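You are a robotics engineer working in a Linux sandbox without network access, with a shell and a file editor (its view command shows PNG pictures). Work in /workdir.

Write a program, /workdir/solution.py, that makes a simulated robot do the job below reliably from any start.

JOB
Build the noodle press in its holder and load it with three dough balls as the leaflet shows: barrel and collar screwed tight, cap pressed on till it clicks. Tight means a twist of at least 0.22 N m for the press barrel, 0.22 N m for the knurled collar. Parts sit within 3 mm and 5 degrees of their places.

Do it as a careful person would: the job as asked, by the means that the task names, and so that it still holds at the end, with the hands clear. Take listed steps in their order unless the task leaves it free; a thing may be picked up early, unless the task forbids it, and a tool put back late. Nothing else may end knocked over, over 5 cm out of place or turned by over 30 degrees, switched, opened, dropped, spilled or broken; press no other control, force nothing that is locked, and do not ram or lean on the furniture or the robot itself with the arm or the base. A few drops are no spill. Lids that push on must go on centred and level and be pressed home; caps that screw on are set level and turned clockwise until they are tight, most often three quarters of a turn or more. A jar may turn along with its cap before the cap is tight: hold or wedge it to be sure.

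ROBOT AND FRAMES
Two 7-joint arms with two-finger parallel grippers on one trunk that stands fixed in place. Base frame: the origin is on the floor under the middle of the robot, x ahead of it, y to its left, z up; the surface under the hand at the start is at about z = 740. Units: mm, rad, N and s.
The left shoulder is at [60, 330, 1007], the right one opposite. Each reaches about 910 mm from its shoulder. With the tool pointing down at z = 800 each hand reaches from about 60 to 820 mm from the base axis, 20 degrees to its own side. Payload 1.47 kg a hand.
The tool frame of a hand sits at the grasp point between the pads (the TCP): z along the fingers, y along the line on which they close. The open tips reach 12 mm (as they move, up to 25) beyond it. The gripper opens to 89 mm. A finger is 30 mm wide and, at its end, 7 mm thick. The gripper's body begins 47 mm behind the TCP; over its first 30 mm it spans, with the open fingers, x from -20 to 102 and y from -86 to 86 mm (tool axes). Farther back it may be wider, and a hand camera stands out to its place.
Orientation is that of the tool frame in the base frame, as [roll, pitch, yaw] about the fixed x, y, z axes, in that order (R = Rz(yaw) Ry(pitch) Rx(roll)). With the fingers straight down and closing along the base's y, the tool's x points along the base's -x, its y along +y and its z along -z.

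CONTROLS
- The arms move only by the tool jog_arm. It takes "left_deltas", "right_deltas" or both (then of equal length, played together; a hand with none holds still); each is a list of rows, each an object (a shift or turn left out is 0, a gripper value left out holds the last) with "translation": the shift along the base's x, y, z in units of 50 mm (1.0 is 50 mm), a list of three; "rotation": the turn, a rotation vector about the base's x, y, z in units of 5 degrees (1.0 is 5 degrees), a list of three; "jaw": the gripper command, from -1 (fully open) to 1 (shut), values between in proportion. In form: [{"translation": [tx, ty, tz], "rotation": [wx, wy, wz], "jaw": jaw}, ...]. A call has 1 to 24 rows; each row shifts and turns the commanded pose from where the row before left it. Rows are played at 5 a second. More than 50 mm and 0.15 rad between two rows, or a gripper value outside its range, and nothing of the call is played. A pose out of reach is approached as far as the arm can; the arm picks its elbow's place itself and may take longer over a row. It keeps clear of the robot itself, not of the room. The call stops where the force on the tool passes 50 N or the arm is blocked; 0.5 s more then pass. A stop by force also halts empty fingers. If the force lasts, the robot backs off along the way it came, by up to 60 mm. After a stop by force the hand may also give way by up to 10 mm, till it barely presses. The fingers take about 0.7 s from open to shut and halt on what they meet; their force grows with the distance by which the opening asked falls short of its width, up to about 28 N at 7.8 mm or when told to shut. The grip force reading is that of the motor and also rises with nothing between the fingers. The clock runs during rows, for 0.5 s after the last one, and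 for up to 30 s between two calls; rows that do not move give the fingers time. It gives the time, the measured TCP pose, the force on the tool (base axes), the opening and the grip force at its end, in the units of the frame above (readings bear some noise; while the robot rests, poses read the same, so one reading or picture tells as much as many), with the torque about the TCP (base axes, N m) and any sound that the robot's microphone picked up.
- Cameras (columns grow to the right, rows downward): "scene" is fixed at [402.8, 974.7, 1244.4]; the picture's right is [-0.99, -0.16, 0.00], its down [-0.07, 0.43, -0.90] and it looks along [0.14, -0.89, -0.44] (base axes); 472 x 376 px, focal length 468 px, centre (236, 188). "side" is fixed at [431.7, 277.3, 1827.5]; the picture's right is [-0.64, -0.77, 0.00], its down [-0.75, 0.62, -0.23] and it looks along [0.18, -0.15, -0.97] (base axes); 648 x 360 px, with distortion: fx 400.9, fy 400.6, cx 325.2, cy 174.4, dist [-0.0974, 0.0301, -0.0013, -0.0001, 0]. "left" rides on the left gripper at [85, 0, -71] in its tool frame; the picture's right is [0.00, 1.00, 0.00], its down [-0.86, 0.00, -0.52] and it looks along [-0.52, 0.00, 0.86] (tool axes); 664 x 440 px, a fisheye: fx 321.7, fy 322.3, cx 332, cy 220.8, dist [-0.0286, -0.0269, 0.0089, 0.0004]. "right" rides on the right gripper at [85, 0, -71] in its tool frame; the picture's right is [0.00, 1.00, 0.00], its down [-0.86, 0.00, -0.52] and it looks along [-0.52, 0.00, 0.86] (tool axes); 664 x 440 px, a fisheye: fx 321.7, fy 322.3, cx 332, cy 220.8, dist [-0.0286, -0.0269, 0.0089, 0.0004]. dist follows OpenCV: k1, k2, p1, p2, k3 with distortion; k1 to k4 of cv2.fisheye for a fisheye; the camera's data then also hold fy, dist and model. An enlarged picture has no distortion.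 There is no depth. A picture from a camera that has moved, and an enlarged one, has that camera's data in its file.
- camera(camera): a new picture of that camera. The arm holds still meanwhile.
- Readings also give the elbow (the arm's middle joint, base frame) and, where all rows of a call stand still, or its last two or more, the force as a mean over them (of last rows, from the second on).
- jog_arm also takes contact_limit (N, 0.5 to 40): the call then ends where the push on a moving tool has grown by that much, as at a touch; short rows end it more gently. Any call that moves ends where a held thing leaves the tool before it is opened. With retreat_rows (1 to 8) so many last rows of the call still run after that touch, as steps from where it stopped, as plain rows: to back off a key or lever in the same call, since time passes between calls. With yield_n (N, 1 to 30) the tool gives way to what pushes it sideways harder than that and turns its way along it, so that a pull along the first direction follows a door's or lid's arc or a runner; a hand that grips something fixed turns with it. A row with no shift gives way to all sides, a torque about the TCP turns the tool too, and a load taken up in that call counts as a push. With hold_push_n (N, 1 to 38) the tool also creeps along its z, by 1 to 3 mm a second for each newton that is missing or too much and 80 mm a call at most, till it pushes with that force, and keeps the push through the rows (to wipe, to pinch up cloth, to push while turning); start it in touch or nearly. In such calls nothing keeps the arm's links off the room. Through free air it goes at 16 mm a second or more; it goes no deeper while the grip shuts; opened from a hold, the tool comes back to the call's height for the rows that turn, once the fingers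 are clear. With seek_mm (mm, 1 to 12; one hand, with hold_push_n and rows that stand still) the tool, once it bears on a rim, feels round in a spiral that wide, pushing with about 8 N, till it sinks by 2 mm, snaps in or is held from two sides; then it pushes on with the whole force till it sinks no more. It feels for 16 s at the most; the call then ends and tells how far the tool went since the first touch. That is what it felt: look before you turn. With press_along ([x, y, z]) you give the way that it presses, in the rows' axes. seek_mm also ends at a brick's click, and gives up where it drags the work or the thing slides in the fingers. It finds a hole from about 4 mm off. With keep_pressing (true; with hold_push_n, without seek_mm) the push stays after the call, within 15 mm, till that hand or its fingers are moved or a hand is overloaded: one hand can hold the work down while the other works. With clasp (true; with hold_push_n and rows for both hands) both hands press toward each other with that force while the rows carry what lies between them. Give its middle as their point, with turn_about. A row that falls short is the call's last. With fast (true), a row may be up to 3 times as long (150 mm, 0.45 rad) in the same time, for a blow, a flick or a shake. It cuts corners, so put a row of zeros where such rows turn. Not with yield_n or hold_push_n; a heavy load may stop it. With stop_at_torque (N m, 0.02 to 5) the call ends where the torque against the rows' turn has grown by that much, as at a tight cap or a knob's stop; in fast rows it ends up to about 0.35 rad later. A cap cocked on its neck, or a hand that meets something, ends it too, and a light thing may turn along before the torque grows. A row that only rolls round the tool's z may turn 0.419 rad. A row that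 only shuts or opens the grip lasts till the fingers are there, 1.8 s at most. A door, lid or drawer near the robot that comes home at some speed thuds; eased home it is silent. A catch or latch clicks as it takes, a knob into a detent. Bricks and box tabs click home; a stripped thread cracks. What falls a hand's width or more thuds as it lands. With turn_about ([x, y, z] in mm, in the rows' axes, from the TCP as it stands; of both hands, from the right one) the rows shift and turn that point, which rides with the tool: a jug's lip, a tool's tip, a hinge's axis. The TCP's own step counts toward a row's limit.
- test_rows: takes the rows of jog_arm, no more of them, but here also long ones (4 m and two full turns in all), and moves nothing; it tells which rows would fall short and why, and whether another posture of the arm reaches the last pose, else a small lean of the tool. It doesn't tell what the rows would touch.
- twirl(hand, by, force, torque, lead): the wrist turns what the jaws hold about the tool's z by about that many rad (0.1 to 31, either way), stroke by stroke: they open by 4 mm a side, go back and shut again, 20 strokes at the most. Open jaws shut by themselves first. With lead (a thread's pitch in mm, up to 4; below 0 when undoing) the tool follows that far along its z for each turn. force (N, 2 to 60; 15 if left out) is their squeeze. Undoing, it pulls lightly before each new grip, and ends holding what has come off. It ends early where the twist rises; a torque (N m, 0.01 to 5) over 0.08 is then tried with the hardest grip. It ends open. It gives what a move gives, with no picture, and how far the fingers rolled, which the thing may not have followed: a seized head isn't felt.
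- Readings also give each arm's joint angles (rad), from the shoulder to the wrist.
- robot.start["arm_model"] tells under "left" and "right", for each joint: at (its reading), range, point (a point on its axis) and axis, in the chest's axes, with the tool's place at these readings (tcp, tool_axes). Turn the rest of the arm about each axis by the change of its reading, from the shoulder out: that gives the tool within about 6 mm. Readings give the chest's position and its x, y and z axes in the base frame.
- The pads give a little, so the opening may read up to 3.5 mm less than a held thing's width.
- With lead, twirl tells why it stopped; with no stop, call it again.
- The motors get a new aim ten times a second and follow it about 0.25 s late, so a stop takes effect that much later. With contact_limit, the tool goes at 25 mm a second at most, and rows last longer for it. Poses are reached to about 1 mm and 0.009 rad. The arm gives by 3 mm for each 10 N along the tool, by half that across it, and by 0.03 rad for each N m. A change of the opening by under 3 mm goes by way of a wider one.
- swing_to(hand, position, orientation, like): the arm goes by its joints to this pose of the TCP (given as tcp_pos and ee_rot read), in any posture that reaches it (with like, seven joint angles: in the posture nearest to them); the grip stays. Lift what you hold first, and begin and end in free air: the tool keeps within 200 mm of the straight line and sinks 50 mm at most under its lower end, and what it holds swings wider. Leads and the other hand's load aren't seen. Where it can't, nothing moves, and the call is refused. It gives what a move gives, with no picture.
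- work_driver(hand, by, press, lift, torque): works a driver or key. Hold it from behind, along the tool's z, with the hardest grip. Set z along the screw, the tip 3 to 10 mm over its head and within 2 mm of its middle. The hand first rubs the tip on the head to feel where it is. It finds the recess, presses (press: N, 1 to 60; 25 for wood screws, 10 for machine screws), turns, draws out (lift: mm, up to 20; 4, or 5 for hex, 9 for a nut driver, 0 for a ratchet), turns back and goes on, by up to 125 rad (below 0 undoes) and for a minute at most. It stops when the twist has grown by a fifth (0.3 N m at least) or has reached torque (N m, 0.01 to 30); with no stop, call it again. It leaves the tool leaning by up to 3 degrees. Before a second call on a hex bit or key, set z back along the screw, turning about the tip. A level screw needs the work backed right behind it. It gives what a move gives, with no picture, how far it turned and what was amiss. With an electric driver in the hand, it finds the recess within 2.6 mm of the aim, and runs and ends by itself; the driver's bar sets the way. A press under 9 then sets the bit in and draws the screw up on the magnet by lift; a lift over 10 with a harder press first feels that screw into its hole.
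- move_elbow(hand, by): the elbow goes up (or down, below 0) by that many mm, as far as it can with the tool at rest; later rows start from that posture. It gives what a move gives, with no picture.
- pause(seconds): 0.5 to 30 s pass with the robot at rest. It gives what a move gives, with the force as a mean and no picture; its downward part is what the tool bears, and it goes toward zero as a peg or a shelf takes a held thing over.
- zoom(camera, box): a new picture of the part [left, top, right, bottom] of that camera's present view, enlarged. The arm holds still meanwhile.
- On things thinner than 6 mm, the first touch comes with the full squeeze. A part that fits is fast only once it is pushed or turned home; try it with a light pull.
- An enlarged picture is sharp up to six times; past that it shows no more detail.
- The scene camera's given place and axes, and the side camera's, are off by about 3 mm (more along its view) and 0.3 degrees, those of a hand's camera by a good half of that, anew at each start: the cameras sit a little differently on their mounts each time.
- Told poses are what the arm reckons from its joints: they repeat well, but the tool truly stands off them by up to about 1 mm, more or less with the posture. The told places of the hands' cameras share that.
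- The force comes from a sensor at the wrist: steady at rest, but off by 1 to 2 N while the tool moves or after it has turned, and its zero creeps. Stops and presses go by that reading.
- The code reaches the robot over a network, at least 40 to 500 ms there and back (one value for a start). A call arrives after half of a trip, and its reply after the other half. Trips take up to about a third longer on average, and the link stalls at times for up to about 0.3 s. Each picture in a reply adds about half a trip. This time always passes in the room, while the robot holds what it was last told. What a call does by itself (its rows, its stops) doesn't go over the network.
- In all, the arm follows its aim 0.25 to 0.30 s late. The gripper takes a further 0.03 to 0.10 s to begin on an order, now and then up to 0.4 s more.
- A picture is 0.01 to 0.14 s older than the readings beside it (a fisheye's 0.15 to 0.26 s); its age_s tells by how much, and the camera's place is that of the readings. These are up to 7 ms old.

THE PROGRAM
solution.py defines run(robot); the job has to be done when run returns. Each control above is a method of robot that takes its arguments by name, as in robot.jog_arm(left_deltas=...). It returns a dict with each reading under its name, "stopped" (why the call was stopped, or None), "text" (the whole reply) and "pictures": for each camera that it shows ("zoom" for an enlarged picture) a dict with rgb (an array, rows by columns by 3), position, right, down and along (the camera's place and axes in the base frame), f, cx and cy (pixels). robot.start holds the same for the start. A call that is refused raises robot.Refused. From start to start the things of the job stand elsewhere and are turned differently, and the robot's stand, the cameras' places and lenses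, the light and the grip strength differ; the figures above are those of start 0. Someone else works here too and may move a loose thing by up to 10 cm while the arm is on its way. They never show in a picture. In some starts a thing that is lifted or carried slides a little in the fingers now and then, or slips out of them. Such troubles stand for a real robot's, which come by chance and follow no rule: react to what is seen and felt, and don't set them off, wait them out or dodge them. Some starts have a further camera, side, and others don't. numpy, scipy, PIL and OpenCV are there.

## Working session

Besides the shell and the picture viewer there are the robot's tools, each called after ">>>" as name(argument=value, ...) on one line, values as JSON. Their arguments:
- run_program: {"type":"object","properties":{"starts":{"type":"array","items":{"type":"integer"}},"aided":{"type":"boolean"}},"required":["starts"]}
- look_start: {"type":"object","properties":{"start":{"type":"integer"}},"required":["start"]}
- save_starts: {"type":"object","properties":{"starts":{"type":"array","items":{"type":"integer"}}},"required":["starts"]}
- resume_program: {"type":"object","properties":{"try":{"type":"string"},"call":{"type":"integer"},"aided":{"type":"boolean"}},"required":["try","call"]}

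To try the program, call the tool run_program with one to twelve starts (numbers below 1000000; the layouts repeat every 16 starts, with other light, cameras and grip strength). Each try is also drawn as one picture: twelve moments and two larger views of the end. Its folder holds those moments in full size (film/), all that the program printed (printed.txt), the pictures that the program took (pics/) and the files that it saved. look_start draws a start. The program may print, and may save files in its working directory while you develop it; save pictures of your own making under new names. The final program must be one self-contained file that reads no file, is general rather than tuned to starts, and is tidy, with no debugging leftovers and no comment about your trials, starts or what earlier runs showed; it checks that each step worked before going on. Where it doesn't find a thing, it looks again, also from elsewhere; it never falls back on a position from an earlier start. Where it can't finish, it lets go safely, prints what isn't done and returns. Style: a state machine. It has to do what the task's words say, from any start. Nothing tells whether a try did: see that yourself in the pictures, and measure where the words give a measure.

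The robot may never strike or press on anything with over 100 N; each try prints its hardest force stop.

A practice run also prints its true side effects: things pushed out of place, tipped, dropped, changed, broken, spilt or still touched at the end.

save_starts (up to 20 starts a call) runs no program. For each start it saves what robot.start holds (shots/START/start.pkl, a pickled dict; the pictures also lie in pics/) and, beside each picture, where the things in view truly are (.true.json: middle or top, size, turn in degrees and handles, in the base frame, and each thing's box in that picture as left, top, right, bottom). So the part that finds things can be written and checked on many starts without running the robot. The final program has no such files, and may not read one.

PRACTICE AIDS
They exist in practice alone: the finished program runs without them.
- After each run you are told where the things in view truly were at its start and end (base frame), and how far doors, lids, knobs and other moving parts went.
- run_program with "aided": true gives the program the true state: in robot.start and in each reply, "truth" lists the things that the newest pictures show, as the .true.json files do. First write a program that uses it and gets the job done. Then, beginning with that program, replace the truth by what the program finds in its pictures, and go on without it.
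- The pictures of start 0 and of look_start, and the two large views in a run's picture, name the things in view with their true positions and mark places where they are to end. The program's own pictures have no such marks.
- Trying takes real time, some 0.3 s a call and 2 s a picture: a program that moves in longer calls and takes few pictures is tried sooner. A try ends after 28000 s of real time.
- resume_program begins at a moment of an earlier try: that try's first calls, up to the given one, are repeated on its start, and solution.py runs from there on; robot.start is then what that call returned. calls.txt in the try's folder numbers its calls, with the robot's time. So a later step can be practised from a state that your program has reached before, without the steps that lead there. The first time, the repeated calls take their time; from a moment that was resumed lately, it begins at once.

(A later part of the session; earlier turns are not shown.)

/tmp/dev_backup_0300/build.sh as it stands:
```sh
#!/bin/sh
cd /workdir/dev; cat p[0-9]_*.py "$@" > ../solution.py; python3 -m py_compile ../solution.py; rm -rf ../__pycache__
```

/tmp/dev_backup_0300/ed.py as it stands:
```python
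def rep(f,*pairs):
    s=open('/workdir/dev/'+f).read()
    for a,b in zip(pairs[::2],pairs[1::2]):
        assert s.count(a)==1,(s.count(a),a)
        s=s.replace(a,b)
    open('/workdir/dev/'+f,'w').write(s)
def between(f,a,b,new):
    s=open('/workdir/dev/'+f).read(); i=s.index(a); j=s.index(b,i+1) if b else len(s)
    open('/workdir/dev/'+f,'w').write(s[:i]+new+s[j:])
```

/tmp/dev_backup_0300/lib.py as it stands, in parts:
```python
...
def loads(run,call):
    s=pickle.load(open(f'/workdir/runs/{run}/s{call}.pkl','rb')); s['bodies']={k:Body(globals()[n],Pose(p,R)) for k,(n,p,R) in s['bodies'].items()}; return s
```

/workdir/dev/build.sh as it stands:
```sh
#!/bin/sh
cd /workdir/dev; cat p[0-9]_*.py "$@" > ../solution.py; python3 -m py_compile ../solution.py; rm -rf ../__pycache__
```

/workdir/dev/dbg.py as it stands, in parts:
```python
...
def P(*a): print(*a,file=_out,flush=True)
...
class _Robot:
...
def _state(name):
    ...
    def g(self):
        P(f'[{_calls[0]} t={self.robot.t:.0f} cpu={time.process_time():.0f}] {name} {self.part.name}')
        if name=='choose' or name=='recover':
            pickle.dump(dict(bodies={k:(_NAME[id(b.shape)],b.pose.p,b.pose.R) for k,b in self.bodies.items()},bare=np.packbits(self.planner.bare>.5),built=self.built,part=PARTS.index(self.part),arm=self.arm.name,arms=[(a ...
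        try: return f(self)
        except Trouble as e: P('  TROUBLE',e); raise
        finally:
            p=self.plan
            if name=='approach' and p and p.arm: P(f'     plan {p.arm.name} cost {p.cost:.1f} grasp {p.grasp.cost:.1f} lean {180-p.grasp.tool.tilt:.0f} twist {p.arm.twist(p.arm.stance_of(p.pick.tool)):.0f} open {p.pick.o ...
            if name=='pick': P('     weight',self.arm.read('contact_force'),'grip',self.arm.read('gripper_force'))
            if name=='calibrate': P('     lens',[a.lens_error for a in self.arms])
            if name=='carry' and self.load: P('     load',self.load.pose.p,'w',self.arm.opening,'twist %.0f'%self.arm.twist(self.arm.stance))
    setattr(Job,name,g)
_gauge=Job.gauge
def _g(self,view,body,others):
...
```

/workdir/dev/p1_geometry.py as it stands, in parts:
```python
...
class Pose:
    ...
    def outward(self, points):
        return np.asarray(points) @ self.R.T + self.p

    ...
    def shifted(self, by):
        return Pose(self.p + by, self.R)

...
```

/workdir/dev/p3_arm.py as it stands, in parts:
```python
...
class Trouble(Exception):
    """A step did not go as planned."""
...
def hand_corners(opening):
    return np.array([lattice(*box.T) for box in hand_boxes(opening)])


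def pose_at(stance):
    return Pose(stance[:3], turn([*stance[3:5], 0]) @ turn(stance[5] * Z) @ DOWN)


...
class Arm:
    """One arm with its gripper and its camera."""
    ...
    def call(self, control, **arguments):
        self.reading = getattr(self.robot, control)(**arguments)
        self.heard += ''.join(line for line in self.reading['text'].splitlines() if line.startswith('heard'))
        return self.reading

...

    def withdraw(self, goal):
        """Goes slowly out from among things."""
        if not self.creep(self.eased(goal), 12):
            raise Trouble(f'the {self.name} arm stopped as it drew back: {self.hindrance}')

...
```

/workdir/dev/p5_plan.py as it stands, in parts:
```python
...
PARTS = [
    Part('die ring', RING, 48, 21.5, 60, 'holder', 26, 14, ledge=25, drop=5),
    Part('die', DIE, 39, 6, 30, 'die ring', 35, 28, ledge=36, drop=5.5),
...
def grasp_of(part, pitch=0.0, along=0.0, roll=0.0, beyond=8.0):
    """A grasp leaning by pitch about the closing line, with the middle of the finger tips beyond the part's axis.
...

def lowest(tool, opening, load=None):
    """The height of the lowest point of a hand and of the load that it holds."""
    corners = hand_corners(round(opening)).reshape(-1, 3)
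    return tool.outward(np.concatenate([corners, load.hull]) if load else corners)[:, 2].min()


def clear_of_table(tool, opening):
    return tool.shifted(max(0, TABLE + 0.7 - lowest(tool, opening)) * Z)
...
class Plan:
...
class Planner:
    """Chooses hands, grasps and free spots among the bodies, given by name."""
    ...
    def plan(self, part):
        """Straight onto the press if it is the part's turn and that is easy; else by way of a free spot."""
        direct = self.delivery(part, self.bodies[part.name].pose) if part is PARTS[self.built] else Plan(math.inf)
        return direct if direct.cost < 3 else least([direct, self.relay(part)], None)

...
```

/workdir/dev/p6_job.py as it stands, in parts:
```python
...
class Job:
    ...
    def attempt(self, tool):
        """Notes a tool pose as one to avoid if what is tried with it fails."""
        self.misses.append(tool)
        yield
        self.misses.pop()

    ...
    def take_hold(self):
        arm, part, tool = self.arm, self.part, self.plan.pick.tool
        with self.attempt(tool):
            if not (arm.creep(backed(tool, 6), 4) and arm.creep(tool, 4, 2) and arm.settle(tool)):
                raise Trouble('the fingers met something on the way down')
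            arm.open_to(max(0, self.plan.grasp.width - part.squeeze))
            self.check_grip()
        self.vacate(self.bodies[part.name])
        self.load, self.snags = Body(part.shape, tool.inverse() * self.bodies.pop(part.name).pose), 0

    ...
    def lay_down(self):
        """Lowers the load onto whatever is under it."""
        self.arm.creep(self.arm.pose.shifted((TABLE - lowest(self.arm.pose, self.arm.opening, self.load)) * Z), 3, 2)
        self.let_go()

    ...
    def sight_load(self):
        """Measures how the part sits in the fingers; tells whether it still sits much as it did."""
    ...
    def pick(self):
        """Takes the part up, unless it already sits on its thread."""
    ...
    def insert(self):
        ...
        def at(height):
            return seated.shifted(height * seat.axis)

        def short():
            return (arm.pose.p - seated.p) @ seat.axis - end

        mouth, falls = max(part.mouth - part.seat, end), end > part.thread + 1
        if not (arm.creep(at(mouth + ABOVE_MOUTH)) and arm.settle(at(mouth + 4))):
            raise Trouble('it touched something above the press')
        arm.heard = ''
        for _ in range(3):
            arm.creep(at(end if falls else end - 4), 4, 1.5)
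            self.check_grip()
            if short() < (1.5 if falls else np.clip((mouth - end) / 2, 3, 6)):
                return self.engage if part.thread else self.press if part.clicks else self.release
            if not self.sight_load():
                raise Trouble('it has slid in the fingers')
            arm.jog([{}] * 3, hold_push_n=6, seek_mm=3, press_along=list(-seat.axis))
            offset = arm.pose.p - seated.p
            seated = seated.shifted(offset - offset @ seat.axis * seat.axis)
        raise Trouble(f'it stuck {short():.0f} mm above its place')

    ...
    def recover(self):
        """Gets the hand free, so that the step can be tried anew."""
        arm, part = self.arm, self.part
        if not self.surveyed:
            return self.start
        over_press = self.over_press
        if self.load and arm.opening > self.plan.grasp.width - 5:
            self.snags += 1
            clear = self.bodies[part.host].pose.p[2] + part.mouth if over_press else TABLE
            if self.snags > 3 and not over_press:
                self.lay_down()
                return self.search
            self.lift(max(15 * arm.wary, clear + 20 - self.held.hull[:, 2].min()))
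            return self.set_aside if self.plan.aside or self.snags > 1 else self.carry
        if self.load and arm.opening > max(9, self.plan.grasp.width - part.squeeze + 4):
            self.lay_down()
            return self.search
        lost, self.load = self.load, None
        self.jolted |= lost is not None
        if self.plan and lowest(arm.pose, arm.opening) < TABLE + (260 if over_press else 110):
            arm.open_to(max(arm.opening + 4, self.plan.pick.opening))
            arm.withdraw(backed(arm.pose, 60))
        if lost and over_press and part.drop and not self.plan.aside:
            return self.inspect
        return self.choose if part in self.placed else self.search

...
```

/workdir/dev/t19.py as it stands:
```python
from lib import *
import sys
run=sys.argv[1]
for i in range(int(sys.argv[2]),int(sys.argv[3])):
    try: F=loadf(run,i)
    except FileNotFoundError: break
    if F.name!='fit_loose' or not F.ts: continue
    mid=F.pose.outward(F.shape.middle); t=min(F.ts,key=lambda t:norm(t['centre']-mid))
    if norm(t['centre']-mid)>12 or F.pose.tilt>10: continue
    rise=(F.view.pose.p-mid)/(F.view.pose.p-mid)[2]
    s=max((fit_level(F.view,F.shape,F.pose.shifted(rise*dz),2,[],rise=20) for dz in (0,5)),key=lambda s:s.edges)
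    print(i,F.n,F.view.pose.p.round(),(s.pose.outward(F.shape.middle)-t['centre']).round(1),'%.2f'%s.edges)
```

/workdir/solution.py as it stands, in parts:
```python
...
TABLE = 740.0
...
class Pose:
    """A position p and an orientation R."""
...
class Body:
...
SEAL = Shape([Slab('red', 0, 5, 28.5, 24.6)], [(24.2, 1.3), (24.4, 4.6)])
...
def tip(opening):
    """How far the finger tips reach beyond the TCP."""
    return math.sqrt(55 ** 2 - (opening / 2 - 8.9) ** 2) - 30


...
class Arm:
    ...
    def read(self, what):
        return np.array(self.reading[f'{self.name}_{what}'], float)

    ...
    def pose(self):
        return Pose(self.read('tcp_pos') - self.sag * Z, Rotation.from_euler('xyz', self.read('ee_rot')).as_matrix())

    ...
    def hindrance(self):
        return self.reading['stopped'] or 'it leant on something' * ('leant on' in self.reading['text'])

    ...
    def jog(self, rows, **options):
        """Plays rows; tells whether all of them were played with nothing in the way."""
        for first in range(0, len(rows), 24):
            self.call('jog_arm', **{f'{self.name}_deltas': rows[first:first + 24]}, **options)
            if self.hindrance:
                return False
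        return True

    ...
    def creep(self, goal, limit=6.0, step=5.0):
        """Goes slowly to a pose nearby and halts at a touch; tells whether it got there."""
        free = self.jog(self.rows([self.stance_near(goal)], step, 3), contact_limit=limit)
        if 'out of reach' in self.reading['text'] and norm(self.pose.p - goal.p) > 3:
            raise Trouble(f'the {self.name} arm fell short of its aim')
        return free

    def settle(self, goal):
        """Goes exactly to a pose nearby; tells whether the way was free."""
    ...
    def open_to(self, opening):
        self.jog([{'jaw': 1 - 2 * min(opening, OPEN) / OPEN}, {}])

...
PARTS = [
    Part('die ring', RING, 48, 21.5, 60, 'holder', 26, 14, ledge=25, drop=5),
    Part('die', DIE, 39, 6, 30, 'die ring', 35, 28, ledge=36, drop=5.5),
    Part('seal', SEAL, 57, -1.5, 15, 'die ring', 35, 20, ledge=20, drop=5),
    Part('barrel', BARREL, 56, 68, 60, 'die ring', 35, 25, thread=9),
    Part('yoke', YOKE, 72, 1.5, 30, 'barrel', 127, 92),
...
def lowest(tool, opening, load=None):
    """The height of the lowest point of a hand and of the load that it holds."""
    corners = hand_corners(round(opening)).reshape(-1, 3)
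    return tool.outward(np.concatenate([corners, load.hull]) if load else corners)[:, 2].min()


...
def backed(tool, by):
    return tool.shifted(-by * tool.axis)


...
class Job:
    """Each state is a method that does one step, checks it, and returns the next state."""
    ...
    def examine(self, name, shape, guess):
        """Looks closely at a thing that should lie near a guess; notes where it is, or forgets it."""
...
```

View /workdir/runs/048_start50/film.png

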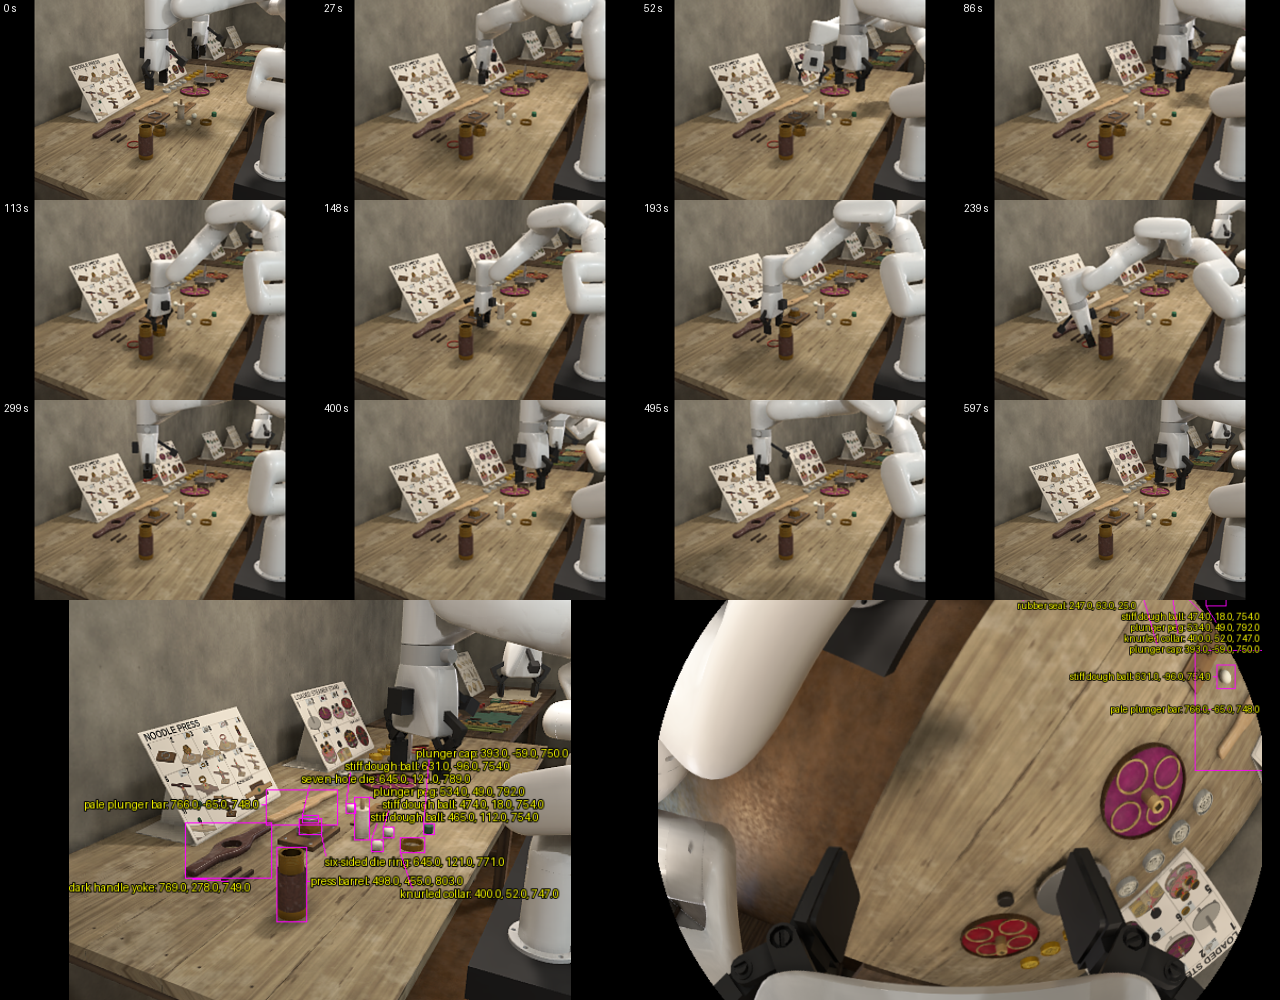

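```bash
cd /workdir/dev; python3 t19.py 048_start50 30 49; cat > x10.py <<'E'

import pickle
np.set_printoptions(precision=2,suppress=True,linewidth=200)
def run(robot):
    class R:
        def __init__(s): s.start=robot.pause(seconds=.5)
        def __getattr__(s,n): return getattr(robot,n)
    j=Job(R()); s=pickle.loads(_RESUME)
    j.bodies={k:Body(globals()[n],Pose(p,R)) for k,(n,p,R) in s['bodies'].items()}
    for a,(w,e) in zip(j.arms,s['arms']): a.wood,a.lens_error=w,e
    arm=j.arms[0]; arm.sag=4.8; part=PARTS[2]; hover=arm.pose
    def tips(): return lowest(arm.pose,arm.opening)-TABLE
    def say(tag): print(tag,'tips %.1f'%tips(),'w',arm.opening,'F',arm.read('contact_force'),'M',arm.read('moment'),arm.hindrance[:30])
    print(arm.read('joint angles'))
    for h in (None,-1.5,-0.7,0,0.7):
        j.examine('seal',SEAL,j.bodies['seal'].pose); b=j.bodies['seal']; print('seal',b.pose.p,'sag',arm.sag)
        tool=Pose((*b.pose.p[:2],TABLE+tip(57)),hover.R)
        arm.creep(backed(tool,6),4); say('above')
        if h is None:
            arm.creep(backed(tool,-10),3,1); say('touch')
            for _ in range(4):
                arm.jog([{'translation':[0,0,.7/50]},{},{},{}]); say('up')
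        else:
            arm.creep(backed(tool,h),6,2); arm.settle(backed(tool,h)); say('down %.1f'%h)
            arm.open_to(0); say('shut'); arm.creep(backed(tool,8)); say('lifted')
            if arm.opening<50: break
            arm.creep(backed(tool,h+.5)); arm.open_to(73)
        arm.creep(hover)
E
./build.sh x10.py; python3 -c "print('_RESUME=',repr(open('/workdir/runs/048_start50/s98.pkl','rb').read()))" >> ../solution.py
```

```text
30 DIE [648. 181. 895.] [ 0.7 -1.8 -0.6] 0.88
35 SEAL [674. 401. 884.] [ 2.5 -1.7  0.4] 0.93
36 SEAL [674. 398. 895.] [ 1.9 -1.   0.3] 0.93
37 SEAL [674. 312. 867.] [ 2.2 -1.5 -0.2] 0.92
38 SEAL [675. 311. 872.] [-1.1 -5.6 -0.2] 0.41
39 SEAL [675. 312. 872.] [ 2.4 -1.8 -0.4] 0.91
40 SEAL [675. 348. 884.] [ 2.5 -0.8  1.1] 0.93
41 SEAL [674. 350. 895.] [ 2.7 -0.7  0.4] 0.93
42 SEAL [690. 485. 866.] [2.2 0.2 0.6] 0.92
44 SEAL [691. 488. 873.] [ 1.9 -0.3  0. ] 0.92
45 SEAL [689. 367. 867.] [ 2.1 -1.4 -0.1] 0.90
46 SEAL [690. 365. 873.] [ 2.  -1.6 -0.8] 0.92
47 SEAL [690. 365. 872.] [ 2.1 -1.5 -0.5] 0.92
48 SEAL [593. 297. 867.] [ 2.2 -2.1 -0.1] 0.91
```

>>> resume_program(try="048_start50", call=101)

```text
start 50: the program ran to its end; ended at 236 s after 42 calls; force stops 0; side effects: none; picture: runs/049_start50/film.png
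truly, at the start (base frame, mm): six-sided die ring middle [544.0, 260.0, 757.0], turned -103.0 degrees; seven-hole die middle [564.0, 183.0, 747.0], turned -63.0 degrees; rubber seal middle [588.0, 400.0, 742.0], turned 96.0 degrees; dark handle yoke middle [769.0, 278.0, 749.0], turned -90.0 degrees; stiff dough ball middle [631.0, -96.0, 754.0], turned -165.0 degrees; stiff dough ball middle [465.0, 112.0, 754.0], turned -91.0 degrees; stiff dough ball middle [474.0, 18.0, 754.0], turned 141.0 degrees; plunger peg middle [534.0, 49.0, 792.0], turned -24.0 degrees; pale plunger bar middle [766.0, -65.0, 748.0], turned -98.0 degrees; press barrel middle [498.0, 455.0, 803.0], turned 132.0 degrees; knurled collar middle [400.0, 52.0, 747.0], turned 11.0 degrees; plunger cap middle [393.0, -59.0, 750.0], turned -34.0 degrees
truly, at the end (base frame, mm): six-sided die ring middle [645.0, 121.0, 771.0], turned -150.0 degrees; seven-hole die middle [645.0, 121.0, 789.0], turned -91.0 degrees; rubber seal middle [589.0, 405.0, 742.0], turned 102.0 degrees; dark handle yoke middle [769.0, 278.0, 749.0], turned -90.0 degrees; stiff dough ball middle [631.0, -96.0, 754.0], turned -165.0 degrees; stiff dough ball middle [465.0, 112.0, 754.0], turned -91.0 degrees; stiff dough ball middle [474.0, 18.0, 754.0], turned 141.0 degrees; plunger peg middle [534.0, 49.0, 792.0], turned -24.0 degrees; pale plunger bar middle [766.0, -65.0, 748.0], turned -98.0 degrees; press barrel middle [498.0, 455.0, 803.0], turned 132.0 degrees; knurled collar middle [400.0, 52.0, 747.0], turned 11.0 degrees; plunger cap middle [393.0, -59.0, 750.0], turned -34.0 degrees
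[-2.5  -0.6   2.27  1.93  0.59  0.89 -0.53]
seal [590.39 399.26 740.  ] sag 4.8
above tips 9.4 w 73.1 F [-0.1 -0.1  0.2] M [ 0.02 -0.01  0.01] 
touch tips -2.2 w 73.1 F [-0.2  0.   0.3] M [-0.02  0.   -0.02] stopped in row 15 (left hand):
up tips -1.0 w 73.1 F [-0.6  0.1 -0.2] M [-0.02 -0.1  -0.01] 
up tips -1.0 w 73.1 F [-0.4  0.1 -0.3] M [-0.01 -0.07 -0.02] 
up tips -0.1 w 73.1 F [ 0.   0.1 -0.7] M [-0.02 -0.01 -0.01] 
up tips 0.9 w 73.1 F [ 0.1  0.1 -0.5] M [-0.02  0.01 -0.01] 
seal [590.51 399.25 740.  ] sag 4.8
above tips 9.8 w 73.1 F [0.3 0.4 0.5] M [-0.07  0.05  0.01] 
down -1.5 tips 1.9 w 73.1 F [ 0.4 -0.1  0. ] M [ 0.02  0.07 -0.01] 
shut tips -2.0 w 56.8 F [-0.4  0.1 -0.6] M [-0.01 -0.07  0.  ] 
lifted tips 9.1 w 56.8 F [0.1 0.3 0.9] M [-0.05  0.   -0.01] 
seal [590.15 399.43 740.  ] sag 4.8
above tips 8.8 w 72.9 F [ 0.  -0.3 -0.1] M [0.04 0.02 0.02] 
down -0.7 tips 2.8 w 72.9 F [0.5 0.2 0.1] M [-0.02  0.06  0.  ] 
shut tips -1.0 w 56.4 F [ 0.1 -0.3 -0.1] M [0.05 0.01 0.  ] 
lifted tips 7.5 w 56.4 F [ 0.2 -0.1 -0.2] M [0.02 0.03 0.  ] 
seal [590.04 399.43 740.  ] sag 4.8
above tips 9.1 w 73.6 F [0.  0.3 0. ] M [-0.04 -0.02  0.01] 
down 0.0 tips 3.6 w 73.6 F [-0.2  0.2  0.3] M [-0.02 -0.03  0.  ] 
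shut tips -2.4 w 0.0 F [-0.7 -0.3  0.4] M [ 0.07 -0.06  0.01] 
lifted tips 5.3 w 0.0 F [-0.1  0.3  0.2] M [-0.04 -0.02  0.  ]
```

```bash
cd /workdir/runs; for f in 0[1-4]*/out.txt; do awk -v f=${f%/out.txt} '/approach seal/{a=1} a&&/plan /{p=$0} /pick seal/{getline n; if (p!~/lean 0/ || n!~/weight/) print f, p, substr(n,1,70); else ok++} END{}' $f; done | grep -v "04[78]_" | cut -c1-170; grep -c "pick seal" 0[1-4]*/out.txt | awk -F: '{s+=$2} END{print s}'
```

```text
016_start1      plan left cost 0.8 grasp 0.0 lean 0 twist 95 open 73  [129 t=197 cpu=36] carry seal
017_start1      plan left cost 0.8 grasp 0.0 lean 0 twist 95 open 73  [9 t=195 cpu=1] carry seal
019_start0      plan left cost 1.3 grasp 0.0 lean 0 twist 68 open 73  [111 t=190 cpu=30] carry seal
019_start0      plan left cost 1.2 grasp 0.0 lean 0 twist 67 open 73  [127 t=214 cpu=32] carry seal
019_start2      plan left cost 2.2 grasp 0.0 lean 0 twist 127 open 73  [113 t=208 cpu=33] carry seal
019_start3      plan left cost 2.6 grasp 0.0 lean 0 twist 94 open 73  [121 t=213 cpu=35] carry seal
019_start9      plan left cost 3.3 grasp 0.0 lean 0 twist 122 open 73  [120 t=215 cpu=38] carry seal
021_start0      plan left cost 1.1 grasp 0.0 lean 0 twist 68 open 73  [109 t=179 cpu=24] carry seal
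021_start4      plan left cost 2.9 grasp 0.6 lean 15 twist 256 open 73    TROUBLE it is not properly between the fingers, which are 0 mm apart
021_start4      plan left cost 1.0 grasp 0.0 lean 0 twist 176 open 73  [160 t=264 cpu=32] carry seal
022_start5      plan left cost 4.4 grasp 0.6 lean 15 twist 232 open 73  [117 t=223 cpu=39] carry seal
022_start6      plan left cost 3.1 grasp 0.6 lean 15 twist 246 open 73       137 jog_arm {'contact_limit': 4} [625.5, 364.1, 770.0] F [0.8, 0.
022_start6      plan left cost 4.0 grasp 0.6 lean 15 twist 275 open 73       145 jog_arm {'contact_limit': 4} [626.3, 364.4, 770.8] F [-0.6, -
022_start6      plan left cost 5.0 grasp 0.6 lean 15 twist 246 open 73       153 jog_arm {'contact_limit': 4} [625.0, 364.6, 770.7] F [0.7, -0
022_start6      plan left cost 5.5 grasp 0.6 lean 15 twist 38 open 73  [168 t=306 cpu=54] carry seal
022_start6      plan left cost 1.5 grasp 0.0 lean 0 twist 241 open 73  [185 t=339 cpu=57] carry seal
022_start7      plan left cost 2.2 grasp 0.0 lean 0 twist 171 open 73  [128 t=212 cpu=41] carry seal
023_start10      plan left cost 0.9 grasp 0.0 lean 0 twist 200 open 73  [111 t=224 cpu=31] carry seal
023_start11      plan left cost 2.8 grasp 0.0 lean 0 twist 54 open 73  [111 t=187 cpu=34] carry seal
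023_start8      plan left cost 3.0 grasp 0.0 lean 0 twist 228 open 73  [117 t=232 cpu=33] carry seal
023_start9      plan left cost 5.2 grasp 0.6 lean 15 twist 139 open 73  [115 t=204 cpu=33] carry seal
026_start12      plan right cost 2.1 grasp 0.0 lean 0 twist 120 open 73  [117 t=207 cpu=34] carry seal
026_start13      plan left cost 2.4 grasp 0.0 lean 0 twist 94 open 73  [152 t=276 cpu=40] carry seal
026_start14      plan left cost 2.9 grasp 0.0 lean 0 twist 230 open 73  [111 t=242 cpu=31] carry seal
026_start15      plan left cost 3.6 grasp 0.6 lean 15 twist 155 open 73  [110 t=177 cpu=30] carry seal
032_start15      plan left cost 3.6 grasp 0.6 lean 15 twist 155 open 73       weight [ 0.1 -0.2  0.1]
032_start18      plan left cost 3.9 grasp 0.6 lean 15 twist 187 open 73       weight [-0.2  0.2  0.0]
032_start20      plan left cost 4.0 grasp 0.6 lean 15 twist 77 open 73    TROUBLE it is not properly between the fingers, which are 4 mm apart
032_start20      plan left cost 1.7 grasp 0.6 lean 15 twist 145 open 73       weight [-0.3  0.1  0.0]
032_start22      plan left cost 7.2 grasp 0.6 lean 15 twist 260 open 73       128 jog_arm {'contact_limit': 4} [626.6, 364.0, 767.0] F [8.1, 0.
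032_start5      plan left cost 5.1 grasp 0.6 lean 15 twist 302 open 73    TROUBLE it is not properly between the fingers, which are 4 mm apart
033_start25      plan left cost 1.5 grasp 0.6 lean 15 twist 292 open 73       weight [ 0.0  0.1 -0.1]
033_start26      plan right cost 4.2 grasp 0.6 lean 15 twist 80 open 73       weight [-0.1  0.0  0.0]
035_start29      plan left cost 3.9 grasp 0.6 lean 15 twist 58 open 73       weight [0.2 0.4 0.2]
035_start30      plan left cost 1.5 grasp 0.6 lean 15 twist 226 open 73       weight [ 0.1  0.1 -0.4]
036_start41      plan left cost 5.6 grasp 0.6 lean 15 twist 55 open 73       weight [-0.2  0.0  0.0]
036_start42      plan left cost 0.7 grasp 0.0 lean 0 twist 125 open 73    TROUBLE it is not properly between the fingers, which are 8 mm apart
036_start42      plan left cost 1.7 grasp 0.6 lean 15 twist 193 open 73    TROUBLE it is not properly between the fingers, which are 5 mm apart
036_start42      plan left cost 1.4 grasp 0.6 lean 15 twist 142 open 73    TROUBLE it is not properly between the fingers, which are 0 mm apart
043_start36      plan left cost 3.9 grasp 0.6 lean 15 twist 76 open 73    TROUBLE it is not properly between the fingers, which are 8 mm apart
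044_start47      plan left cost 4.0 grasp 0.6 lean 15 twist 155 open 73    TROUBLE it is not properly between the fingers, which are 0 mm apart
044_start51      plan right cost 5.5 grasp 0.6 lean 15 twist 142 open 73       weight [ 0.1  0.0 -0.1] grip 28.0
044_start52      plan left cost 4.5 grasp 0.6 lean 15 twist 147 open 73       weight [-0.3  0.1  0.1] grip 27.5
044_start54      plan left cost 7.7 grasp 0.6 lean 15 twist 275 open 73       120 jog_arm {'contact_limit': 4} [624.7, 364.8, 770.8] F [-0.7, -
044_start57      plan left cost 5.9 grasp 0.6 lean 15 twist 125 open 73       weight [0.2 0.0 0.0] grip 27.9
97
```

```bash
cd /workdir/dev
python3 - <<'E'
from ed import *
rep('p3_arm.py',"""    def withdraw(self, goal):""","""    def feel_table(self):
        \"\"\"Lowers the finger tips onto the table to learn their true height; tells whether it was the table they met.\"\"\"
        self.creep(self.pose.shifted(-20 * Z), 3.5, 1)
        error = lowest(self.pose, self.opening) - TABLE
        if not -7 < error < 4:
            return False
        self.sag += error
        self.lens_error += error * self.pose.R[2]
        return True

    def withdraw(self, goal):""")
low='''def lowest(tool, opening, load=None):
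    """The height of the lowest point of a hand and of the load that it holds."""
    corners = hand_corners(round(opening)).reshape(-1, 3)
    return tool.outward(np.concatenate([corners, load.hull]) if load else corners)[:, 2].min()


'''
rep('p5_plan.py',low,'',"RING, 48, 21.5,","RING, 48, 23,")
rep('p3_arm.py','def pose_at(stance):',low+'def pose_at(stance):')
rep('p6_job.py',"""        arm, part, tool = self.arm, self.part, self.plan.pick.tool
        with self.attempt(tool):
            if not (arm.creep(backed(tool, 6), 4) and arm.creep(tool, 4, 2) and arm.settle(tool)):
                raise Trouble('the fingers met something on the way down')
""","""        \"\"\"Goes down and shuts the fingers. The seal is so flat that they have to brush the table.\"\"\"
        arm, part, tool = self.arm, self.part, self.plan.pick.tool
        with self.attempt(tool):
            free = arm.creep(backed(tool, 6), 4)
            if free and part.shape is SEAL and lowest(tool, part.width) < TABLE + 1:
                free, tool = arm.feel_table(), tool.shifted(-1.2 * Z)
            if not (free and arm.creep(tool, 4, 2) and arm.settle(tool)):
                raise Trouble('the fingers met something on the way down')
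""","""        for _ in range(3):
            arm.creep(at(end if falls""","""        for leeway in (1.5, 3, 3.5):
            arm.creep(at(end if falls""","(1.5 if falls else","(leeway if falls else",
"""            arm.open_to(max(arm.opening + 4, self.plan.pick.opening))
""","""            if arm.opening < 12:
                arm.open_to(arm.opening + 8)
                arm.withdraw(backed(arm.pose, 12))
            arm.open_to(max(arm.opening + 4, self.plan.pick.opening))
""")
rep('dbg.py',"""_gauge=Job.gauge""","""_feel=Arm.feel_table
def _f(self):
    s=self.sag; r=_feel(self); P(f'     FEEL {self.name} {r} {s:.1f} -> {self.sag:.1f} tips {lowest(self.pose,self.opening)-TABLE:.1f}'); return r
Arm.feel_table=_f
_gauge=Job.gauge""","(a.wood,a.lens_error) for","(a.wood,a.lens_error,a.sag) for","for a,(w,e) in zip(j.arms,s['arms']): a.wood,a.lens_error=w,e","for a,v in zip(j.arms,s['arms']): a.wood,a.lens_error,a.sag=(*v,0.)[:3]")
E
cat > x11.py <<'E'

_n=[0]
_grasps=grasps
def grasps(part,ud):
    want=(15,-15,15,-15,0,15,-15,15,-15,0)[_n[0]%10]
    return [grasp_of(part,want)]
def carry(self):
    _n[0]+=1; self.sight_load(); P('   LOAD',self.load.pose.p,180-self.load.pose.tilt,self.arm.opening)
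    self.lay_down()
    return self.search if _n[0]<10 else None
Job.carry=carry
Planner.relay=lambda s,p: Plan(math.inf)
Planner.next_part=lambda s: PARTS[s.built]
_open=Arm.open_to
def _o(self,w):
    _open(self,w)
    if w==0: P('   SHUT',self.opening,self.read('contact_force'),'tips %.1f'%(lowest(self.pose,self.opening)-TABLE))
Arm.open_to=_o
E
awk 'length>120' p*.py; ./resume.sh 048_start50 98 x11.py
```

```text
(no output)
```

>>> resume_program(try="048_start50", call=101, aided=true)

```text
start 50: the program ran to its end; ended at 487 s after 178 calls; force stops 0; side effects: none; picture: runs/050_start50/film.png
truly, at the start (base frame, mm): six-sided die ring middle [544.0, 260.0, 757.0], turned -103.0 degrees; seven-hole die middle [564.0, 183.0, 747.0], turned -63.0 degrees; rubber seal middle [588.0, 400.0, 742.0], turned 96.0 degrees; dark handle yoke middle [769.0, 278.0, 749.0], turned -90.0 degrees; stiff dough ball middle [631.0, -96.0, 754.0], turned -165.0 degrees; stiff dough ball middle [465.0, 112.0, 754.0], turned -91.0 degrees; stiff dough ball middle [474.0, 18.0, 754.0], turned 141.0 degrees; plunger peg middle [534.0, 49.0, 792.0], turned -24.0 degrees; pale plunger bar middle [766.0, -65.0, 748.0], turned -98.0 degrees; press barrel middle [498.0, 455.0, 803.0], turned 132.0 degrees; knurled collar middle [400.0, 52.0, 747.0], turned 11.0 degrees; plunger cap middle [393.0, -59.0, 750.0], turned -34.0 degrees
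truly, at the end (base frame, mm): six-sided die ring middle [645.0, 121.0, 771.0], turned -150.0 degrees; seven-hole die middle [645.0, 121.0, 789.0], turned -91.0 degrees; rubber seal middle [587.0, 402.0, 742.0], turned 95.0 degrees; dark handle yoke middle [769.0, 278.0, 749.0], turned -90.0 degrees; stiff dough ball middle [631.0, -96.0, 754.0], turned -165.0 degrees; stiff dough ball middle [465.0, 112.0, 754.0], turned -91.0 degrees; stiff dough ball middle [474.0, 18.0, 754.0], turned 141.0 degrees; plunger peg middle [534.0, 49.0, 792.0], turned -24.0 degrees; pale plunger bar middle [766.0, -65.0, 748.0], turned -98.0 degrees; press barrel middle [498.0, 455.0, 803.0], turned 132.0 degrees; knurled collar middle [400.0, 52.0, 747.0], turned 11.0 degrees; plunger cap middle [393.0, -59.0, 750.0], turned -34.0 degrees
```

```bash
cd /workdir/dev; grep "GAUGE\|TROUBLE\|FEEL\|plan \|SHUT\|LOAD\|Error\|refine" ../runs/050_start50/out.txt | cut -c1-150
```

```text
     GAUGE left SEAL 0.0 -> 6.5
     plan left cost 4.7 grasp 0.6 lean 15 twist 20 open 73 
     FEEL left True 6.5 -> 3.4 tips 0.0
   SHUT 56.8 [-0.5  0.1  2.3] tips 0.3
     #2 refine SEAL [590.1 400.1 772.1] tilt 0.3 yaw 0.1 e 0.92 c 1.00 err [ 2.1 -0.9  0.1] true tilt 1 yaw 96.0
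   LOAD [-8.3 -0.0 22.7] 14.72580051653776 56.8
     GAUGE left SEAL 3.4 -> 0.9
     plan left cost 1.8 grasp 0.6 lean 15 twist 146 open 73 
     FEEL left True 0.9 -> 2.0 tips 0.0
   SHUT 55.9 [1.0 1.6 2.7] tips -0.3
     #7 refine SEAL [588.7 399.0 772.6] tilt 0.8 yaw 0.2 e 0.88 c 0.86 err [ 0.7 -1.0  0.6] true tilt 0 yaw 95.0
   LOAD [ 9.0 -0.3 22.5] 15.909814600179772 55.9
     plan left cost 2.0 grasp 0.6 lean 15 twist 270 open 73 
     FEEL left True 2.0 -> 0.0 tips 0.0
   SHUT 56.8 [0.1 0.1 2.5] tips 0.5
     #11 refine SEAL [588.8 397.7 770.0] tilt 0.3 yaw 0.2 e 0.87 c 0.95 err [ 0.8 -2.3 -2.0] true tilt 0 yaw 95.0
   LOAD [-8.3 -0.2 22.7] 15.190366058314027 56.8
     plan left cost 1.8 grasp 0.6 lean 15 twist 104 open 73 
     FEEL left True 0.0 -> 1.9 tips 0.0
   SHUT 55.9 [-0.5 -0.1  2.8] tips -0.0
     #15 refine SEAL [590.1 400.8 773.0] tilt 0.6 yaw 0.4 e 0.90 c 0.83 err [ 1.1  0.8 -0.0] true tilt 0 yaw 95.0
   LOAD [ 9.7 -0.6 22.3] 15.37260678761831 55.9
     plan left cost 1.3 grasp 0.0 lean 0 twist 128 open 73 
     FEEL left True 1.9 -> 2.1 tips 0.0
   SHUT 56.8 [-0.3 -0.6  2.4] tips -0.1
     #19 refine SEAL [589.1 401.1 773.0] tilt 0.9 yaw 0.2 e 0.88 c 0.92 err [1.1 0.1 1.0] true tilt 1 yaw 95.0
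   LOAD [-0.2 -0.4 20.9] 0.5667775673240385 56.8
     plan left cost 2.3 grasp 0.6 lean 15 twist 284 open 73 
     FEEL left True 2.1 -> 0.5 tips 0.0
   SHUT 55.9 [ 1.1 -1.7  2.5] tips -0.1
     #23 refine SEAL [589.4 397.9 770.4] tilt 0.4 yaw 0.1 e 0.91 c 1.00 err [ 1.4 -3.1 -1.6] true tilt 0 yaw 95.0
   LOAD [-7.5 -0.3 22.9] 15.32152252957269 55.9
     plan left cost 1.8 grasp 0.6 lean 15 twist 146 open 73 
     FEEL left True 0.5 -> 1.6 tips 0.0
   SHUT 55.9 [-1.2  0.2  2.8] tips 0.5
     #27 refine SEAL [587.5 401.5 772.7] tilt 0.7 yaw 0.5 e 0.89 c 0.86 err [-0.5  0.5  0.7] true tilt 0 yaw 95.0
   LOAD [ 8.0 -0.6 22.8] 15.797757838323776 55.9
     GAUGE left SEAL 1.6 -> 0.0
     plan left cost 2.0 grasp 0.6 lean 15 twist 270 open 73 
     FEEL left True 0.0 -> 0.2 tips 0.0
   SHUT 55.9 [-1.1 -2.0  3.1] tips 1.3
     #32 refine SEAL [588.5 397.9 770.6] tilt 1.2 yaw 0.0 e 0.89 c 0.95 err [ 0.5 -4.1 -0.4] true tilt 2 yaw 95.0
   LOAD [-7.1 -0.2 23.0] 15.160780015957442 55.7
     plan left cost 1.8 grasp 0.6 lean 15 twist 146 open 73 
     FEEL left True 0.2 -> 1.8 tips 0.0
   SHUT 55.9 [-1.2 -0.3  3.3] tips 0.3
     #36 refine SEAL [587.8 401.9 773.3] tilt 0.2 yaw -0.0 e 0.86 c 0.87 err [-0.2 -0.1  2.3] true tilt 0 yaw 95.0
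   LOAD [ 8.7 -0.4 22.6] 15.572534951463211 55.9
     plan left cost 1.3 grasp 0.0 lean 0 twist 142 open 73 
     FEEL left True 1.8 -> 2.2 tips 0.0
   SHUT 55.9 [ 0.5  0.1 -0.2] tips 0.2
     #40 refine SEAL [586.6 401.9 774.9] tilt 0.5 yaw -0.0 e 0.89 c 0.93 err [-0.4  0.9  1.9] true tilt 0 yaw 95.0
   LOAD [ 0.1 -0.3 20.9] 0.49670681867897315 55.9
```

```bash
cd /workdir/dev; python3 - <<'E'
from ed import *
between('p3_arm.py',"    def feel_table(self):","    def withdraw(self, goal):",'''    def feel_below(self):
        """Lowers the finger tips till they touch; gives the height at which they do."""
        self.creep(self.pose.shifted(-18 * Z), 3.5, 1)
        return lowest(self.pose, self.opening)

''')
between('p6_job.py',"    def take_hold(self):","            arm.open_to(max(0, self.plan.grasp.width - part.squeeze))",'''    def take_hold(self):
        """Goes down and shuts the fingers. The seal is so flat that they have to feel for the table and brush it."""
        arm, part, tool = self.arm, self.part, self.plan.pick.tool
        with self.attempt(tool):
            free, aim = arm.creep(backed(tool, 6), 4), tool
            if free and part.shape is SEAL and lowest(tool, part.width) < TABLE + 1:
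                felt = arm.feel_below()
                free, aim = felt < TABLE + 4, tool.shifted((felt - 0.5 - lowest(tool, part.width)) * Z)
            if not (free and arm.creep(aim, 4, 2) and arm.settle(aim)):
                raise Trouble('the fingers met something on the way down')
''')
between('dbg.py',"_feel=Arm.feel_table","_gauge=Job.gauge","""_feel=Arm.feel_below
def _f(self):
    r=_feel(self); P(f'     FEEL {self.name} {r-TABLE:.1f} sag {self.sag:.1f}'); return r
Arm.feel_below=_f
""")
E
cat > x12.py <<'E'

# fake height errors: constant part (absorbed by the calibration) and a part that jumps between parts
import zlib
_off={'left':[0.,0.],'right':[0.,0.]}; _rng=[None]
def _shift(r):
    r=dict(r)
    for h in _off:
        if h+'_tcp_pos' in r: r[h+'_tcp_pos']=[*r[h+'_tcp_pos'][:2],round(r[h+'_tcp_pos'][2]+sum(_off[h]),1)]
    return r
_ga=_Robot.__getattr__
def _ga2(s,n):
    f=_ga(s,n)
    def g(**k):
        r=_shift(f(**k))
        if n in('camera','zoom'):
            for p in r['pictures'].values(): p['position']=np.array(p['position'])+sum(_off[k['camera']])*Z
        return r
    return g
_Robot.__getattr__=_ga2
_st=Job.start
def _st2(self):
    _rng[0]=np.random.default_rng(zlib.crc32(self.arms[0].lens.rgb.tobytes()))
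    for a in self.arms: _off[a.name][0]=_rng[0].choice([-2.3,2.3]); a.call('pause',seconds=.5)
    P('   FAKE',_off); return _st(self)
Job.start=_st2
_ch=Job.choose
def _ch2(self):
    for a in self.arms:
        if _rng[0].random()<0.35:
            o=_off[a.name]; o[1]=0. if o[1] else -2*o[0]; a.call('pause',seconds=.5); P('   FAKE',a.name,'%.1f %.1f'%tuple(o))
    return _ch(self)
Job.choose=_ch2
E
awk 'length>120' p*.py; ./build.sh dbg.py x12.py
```

```text
(no output)
```

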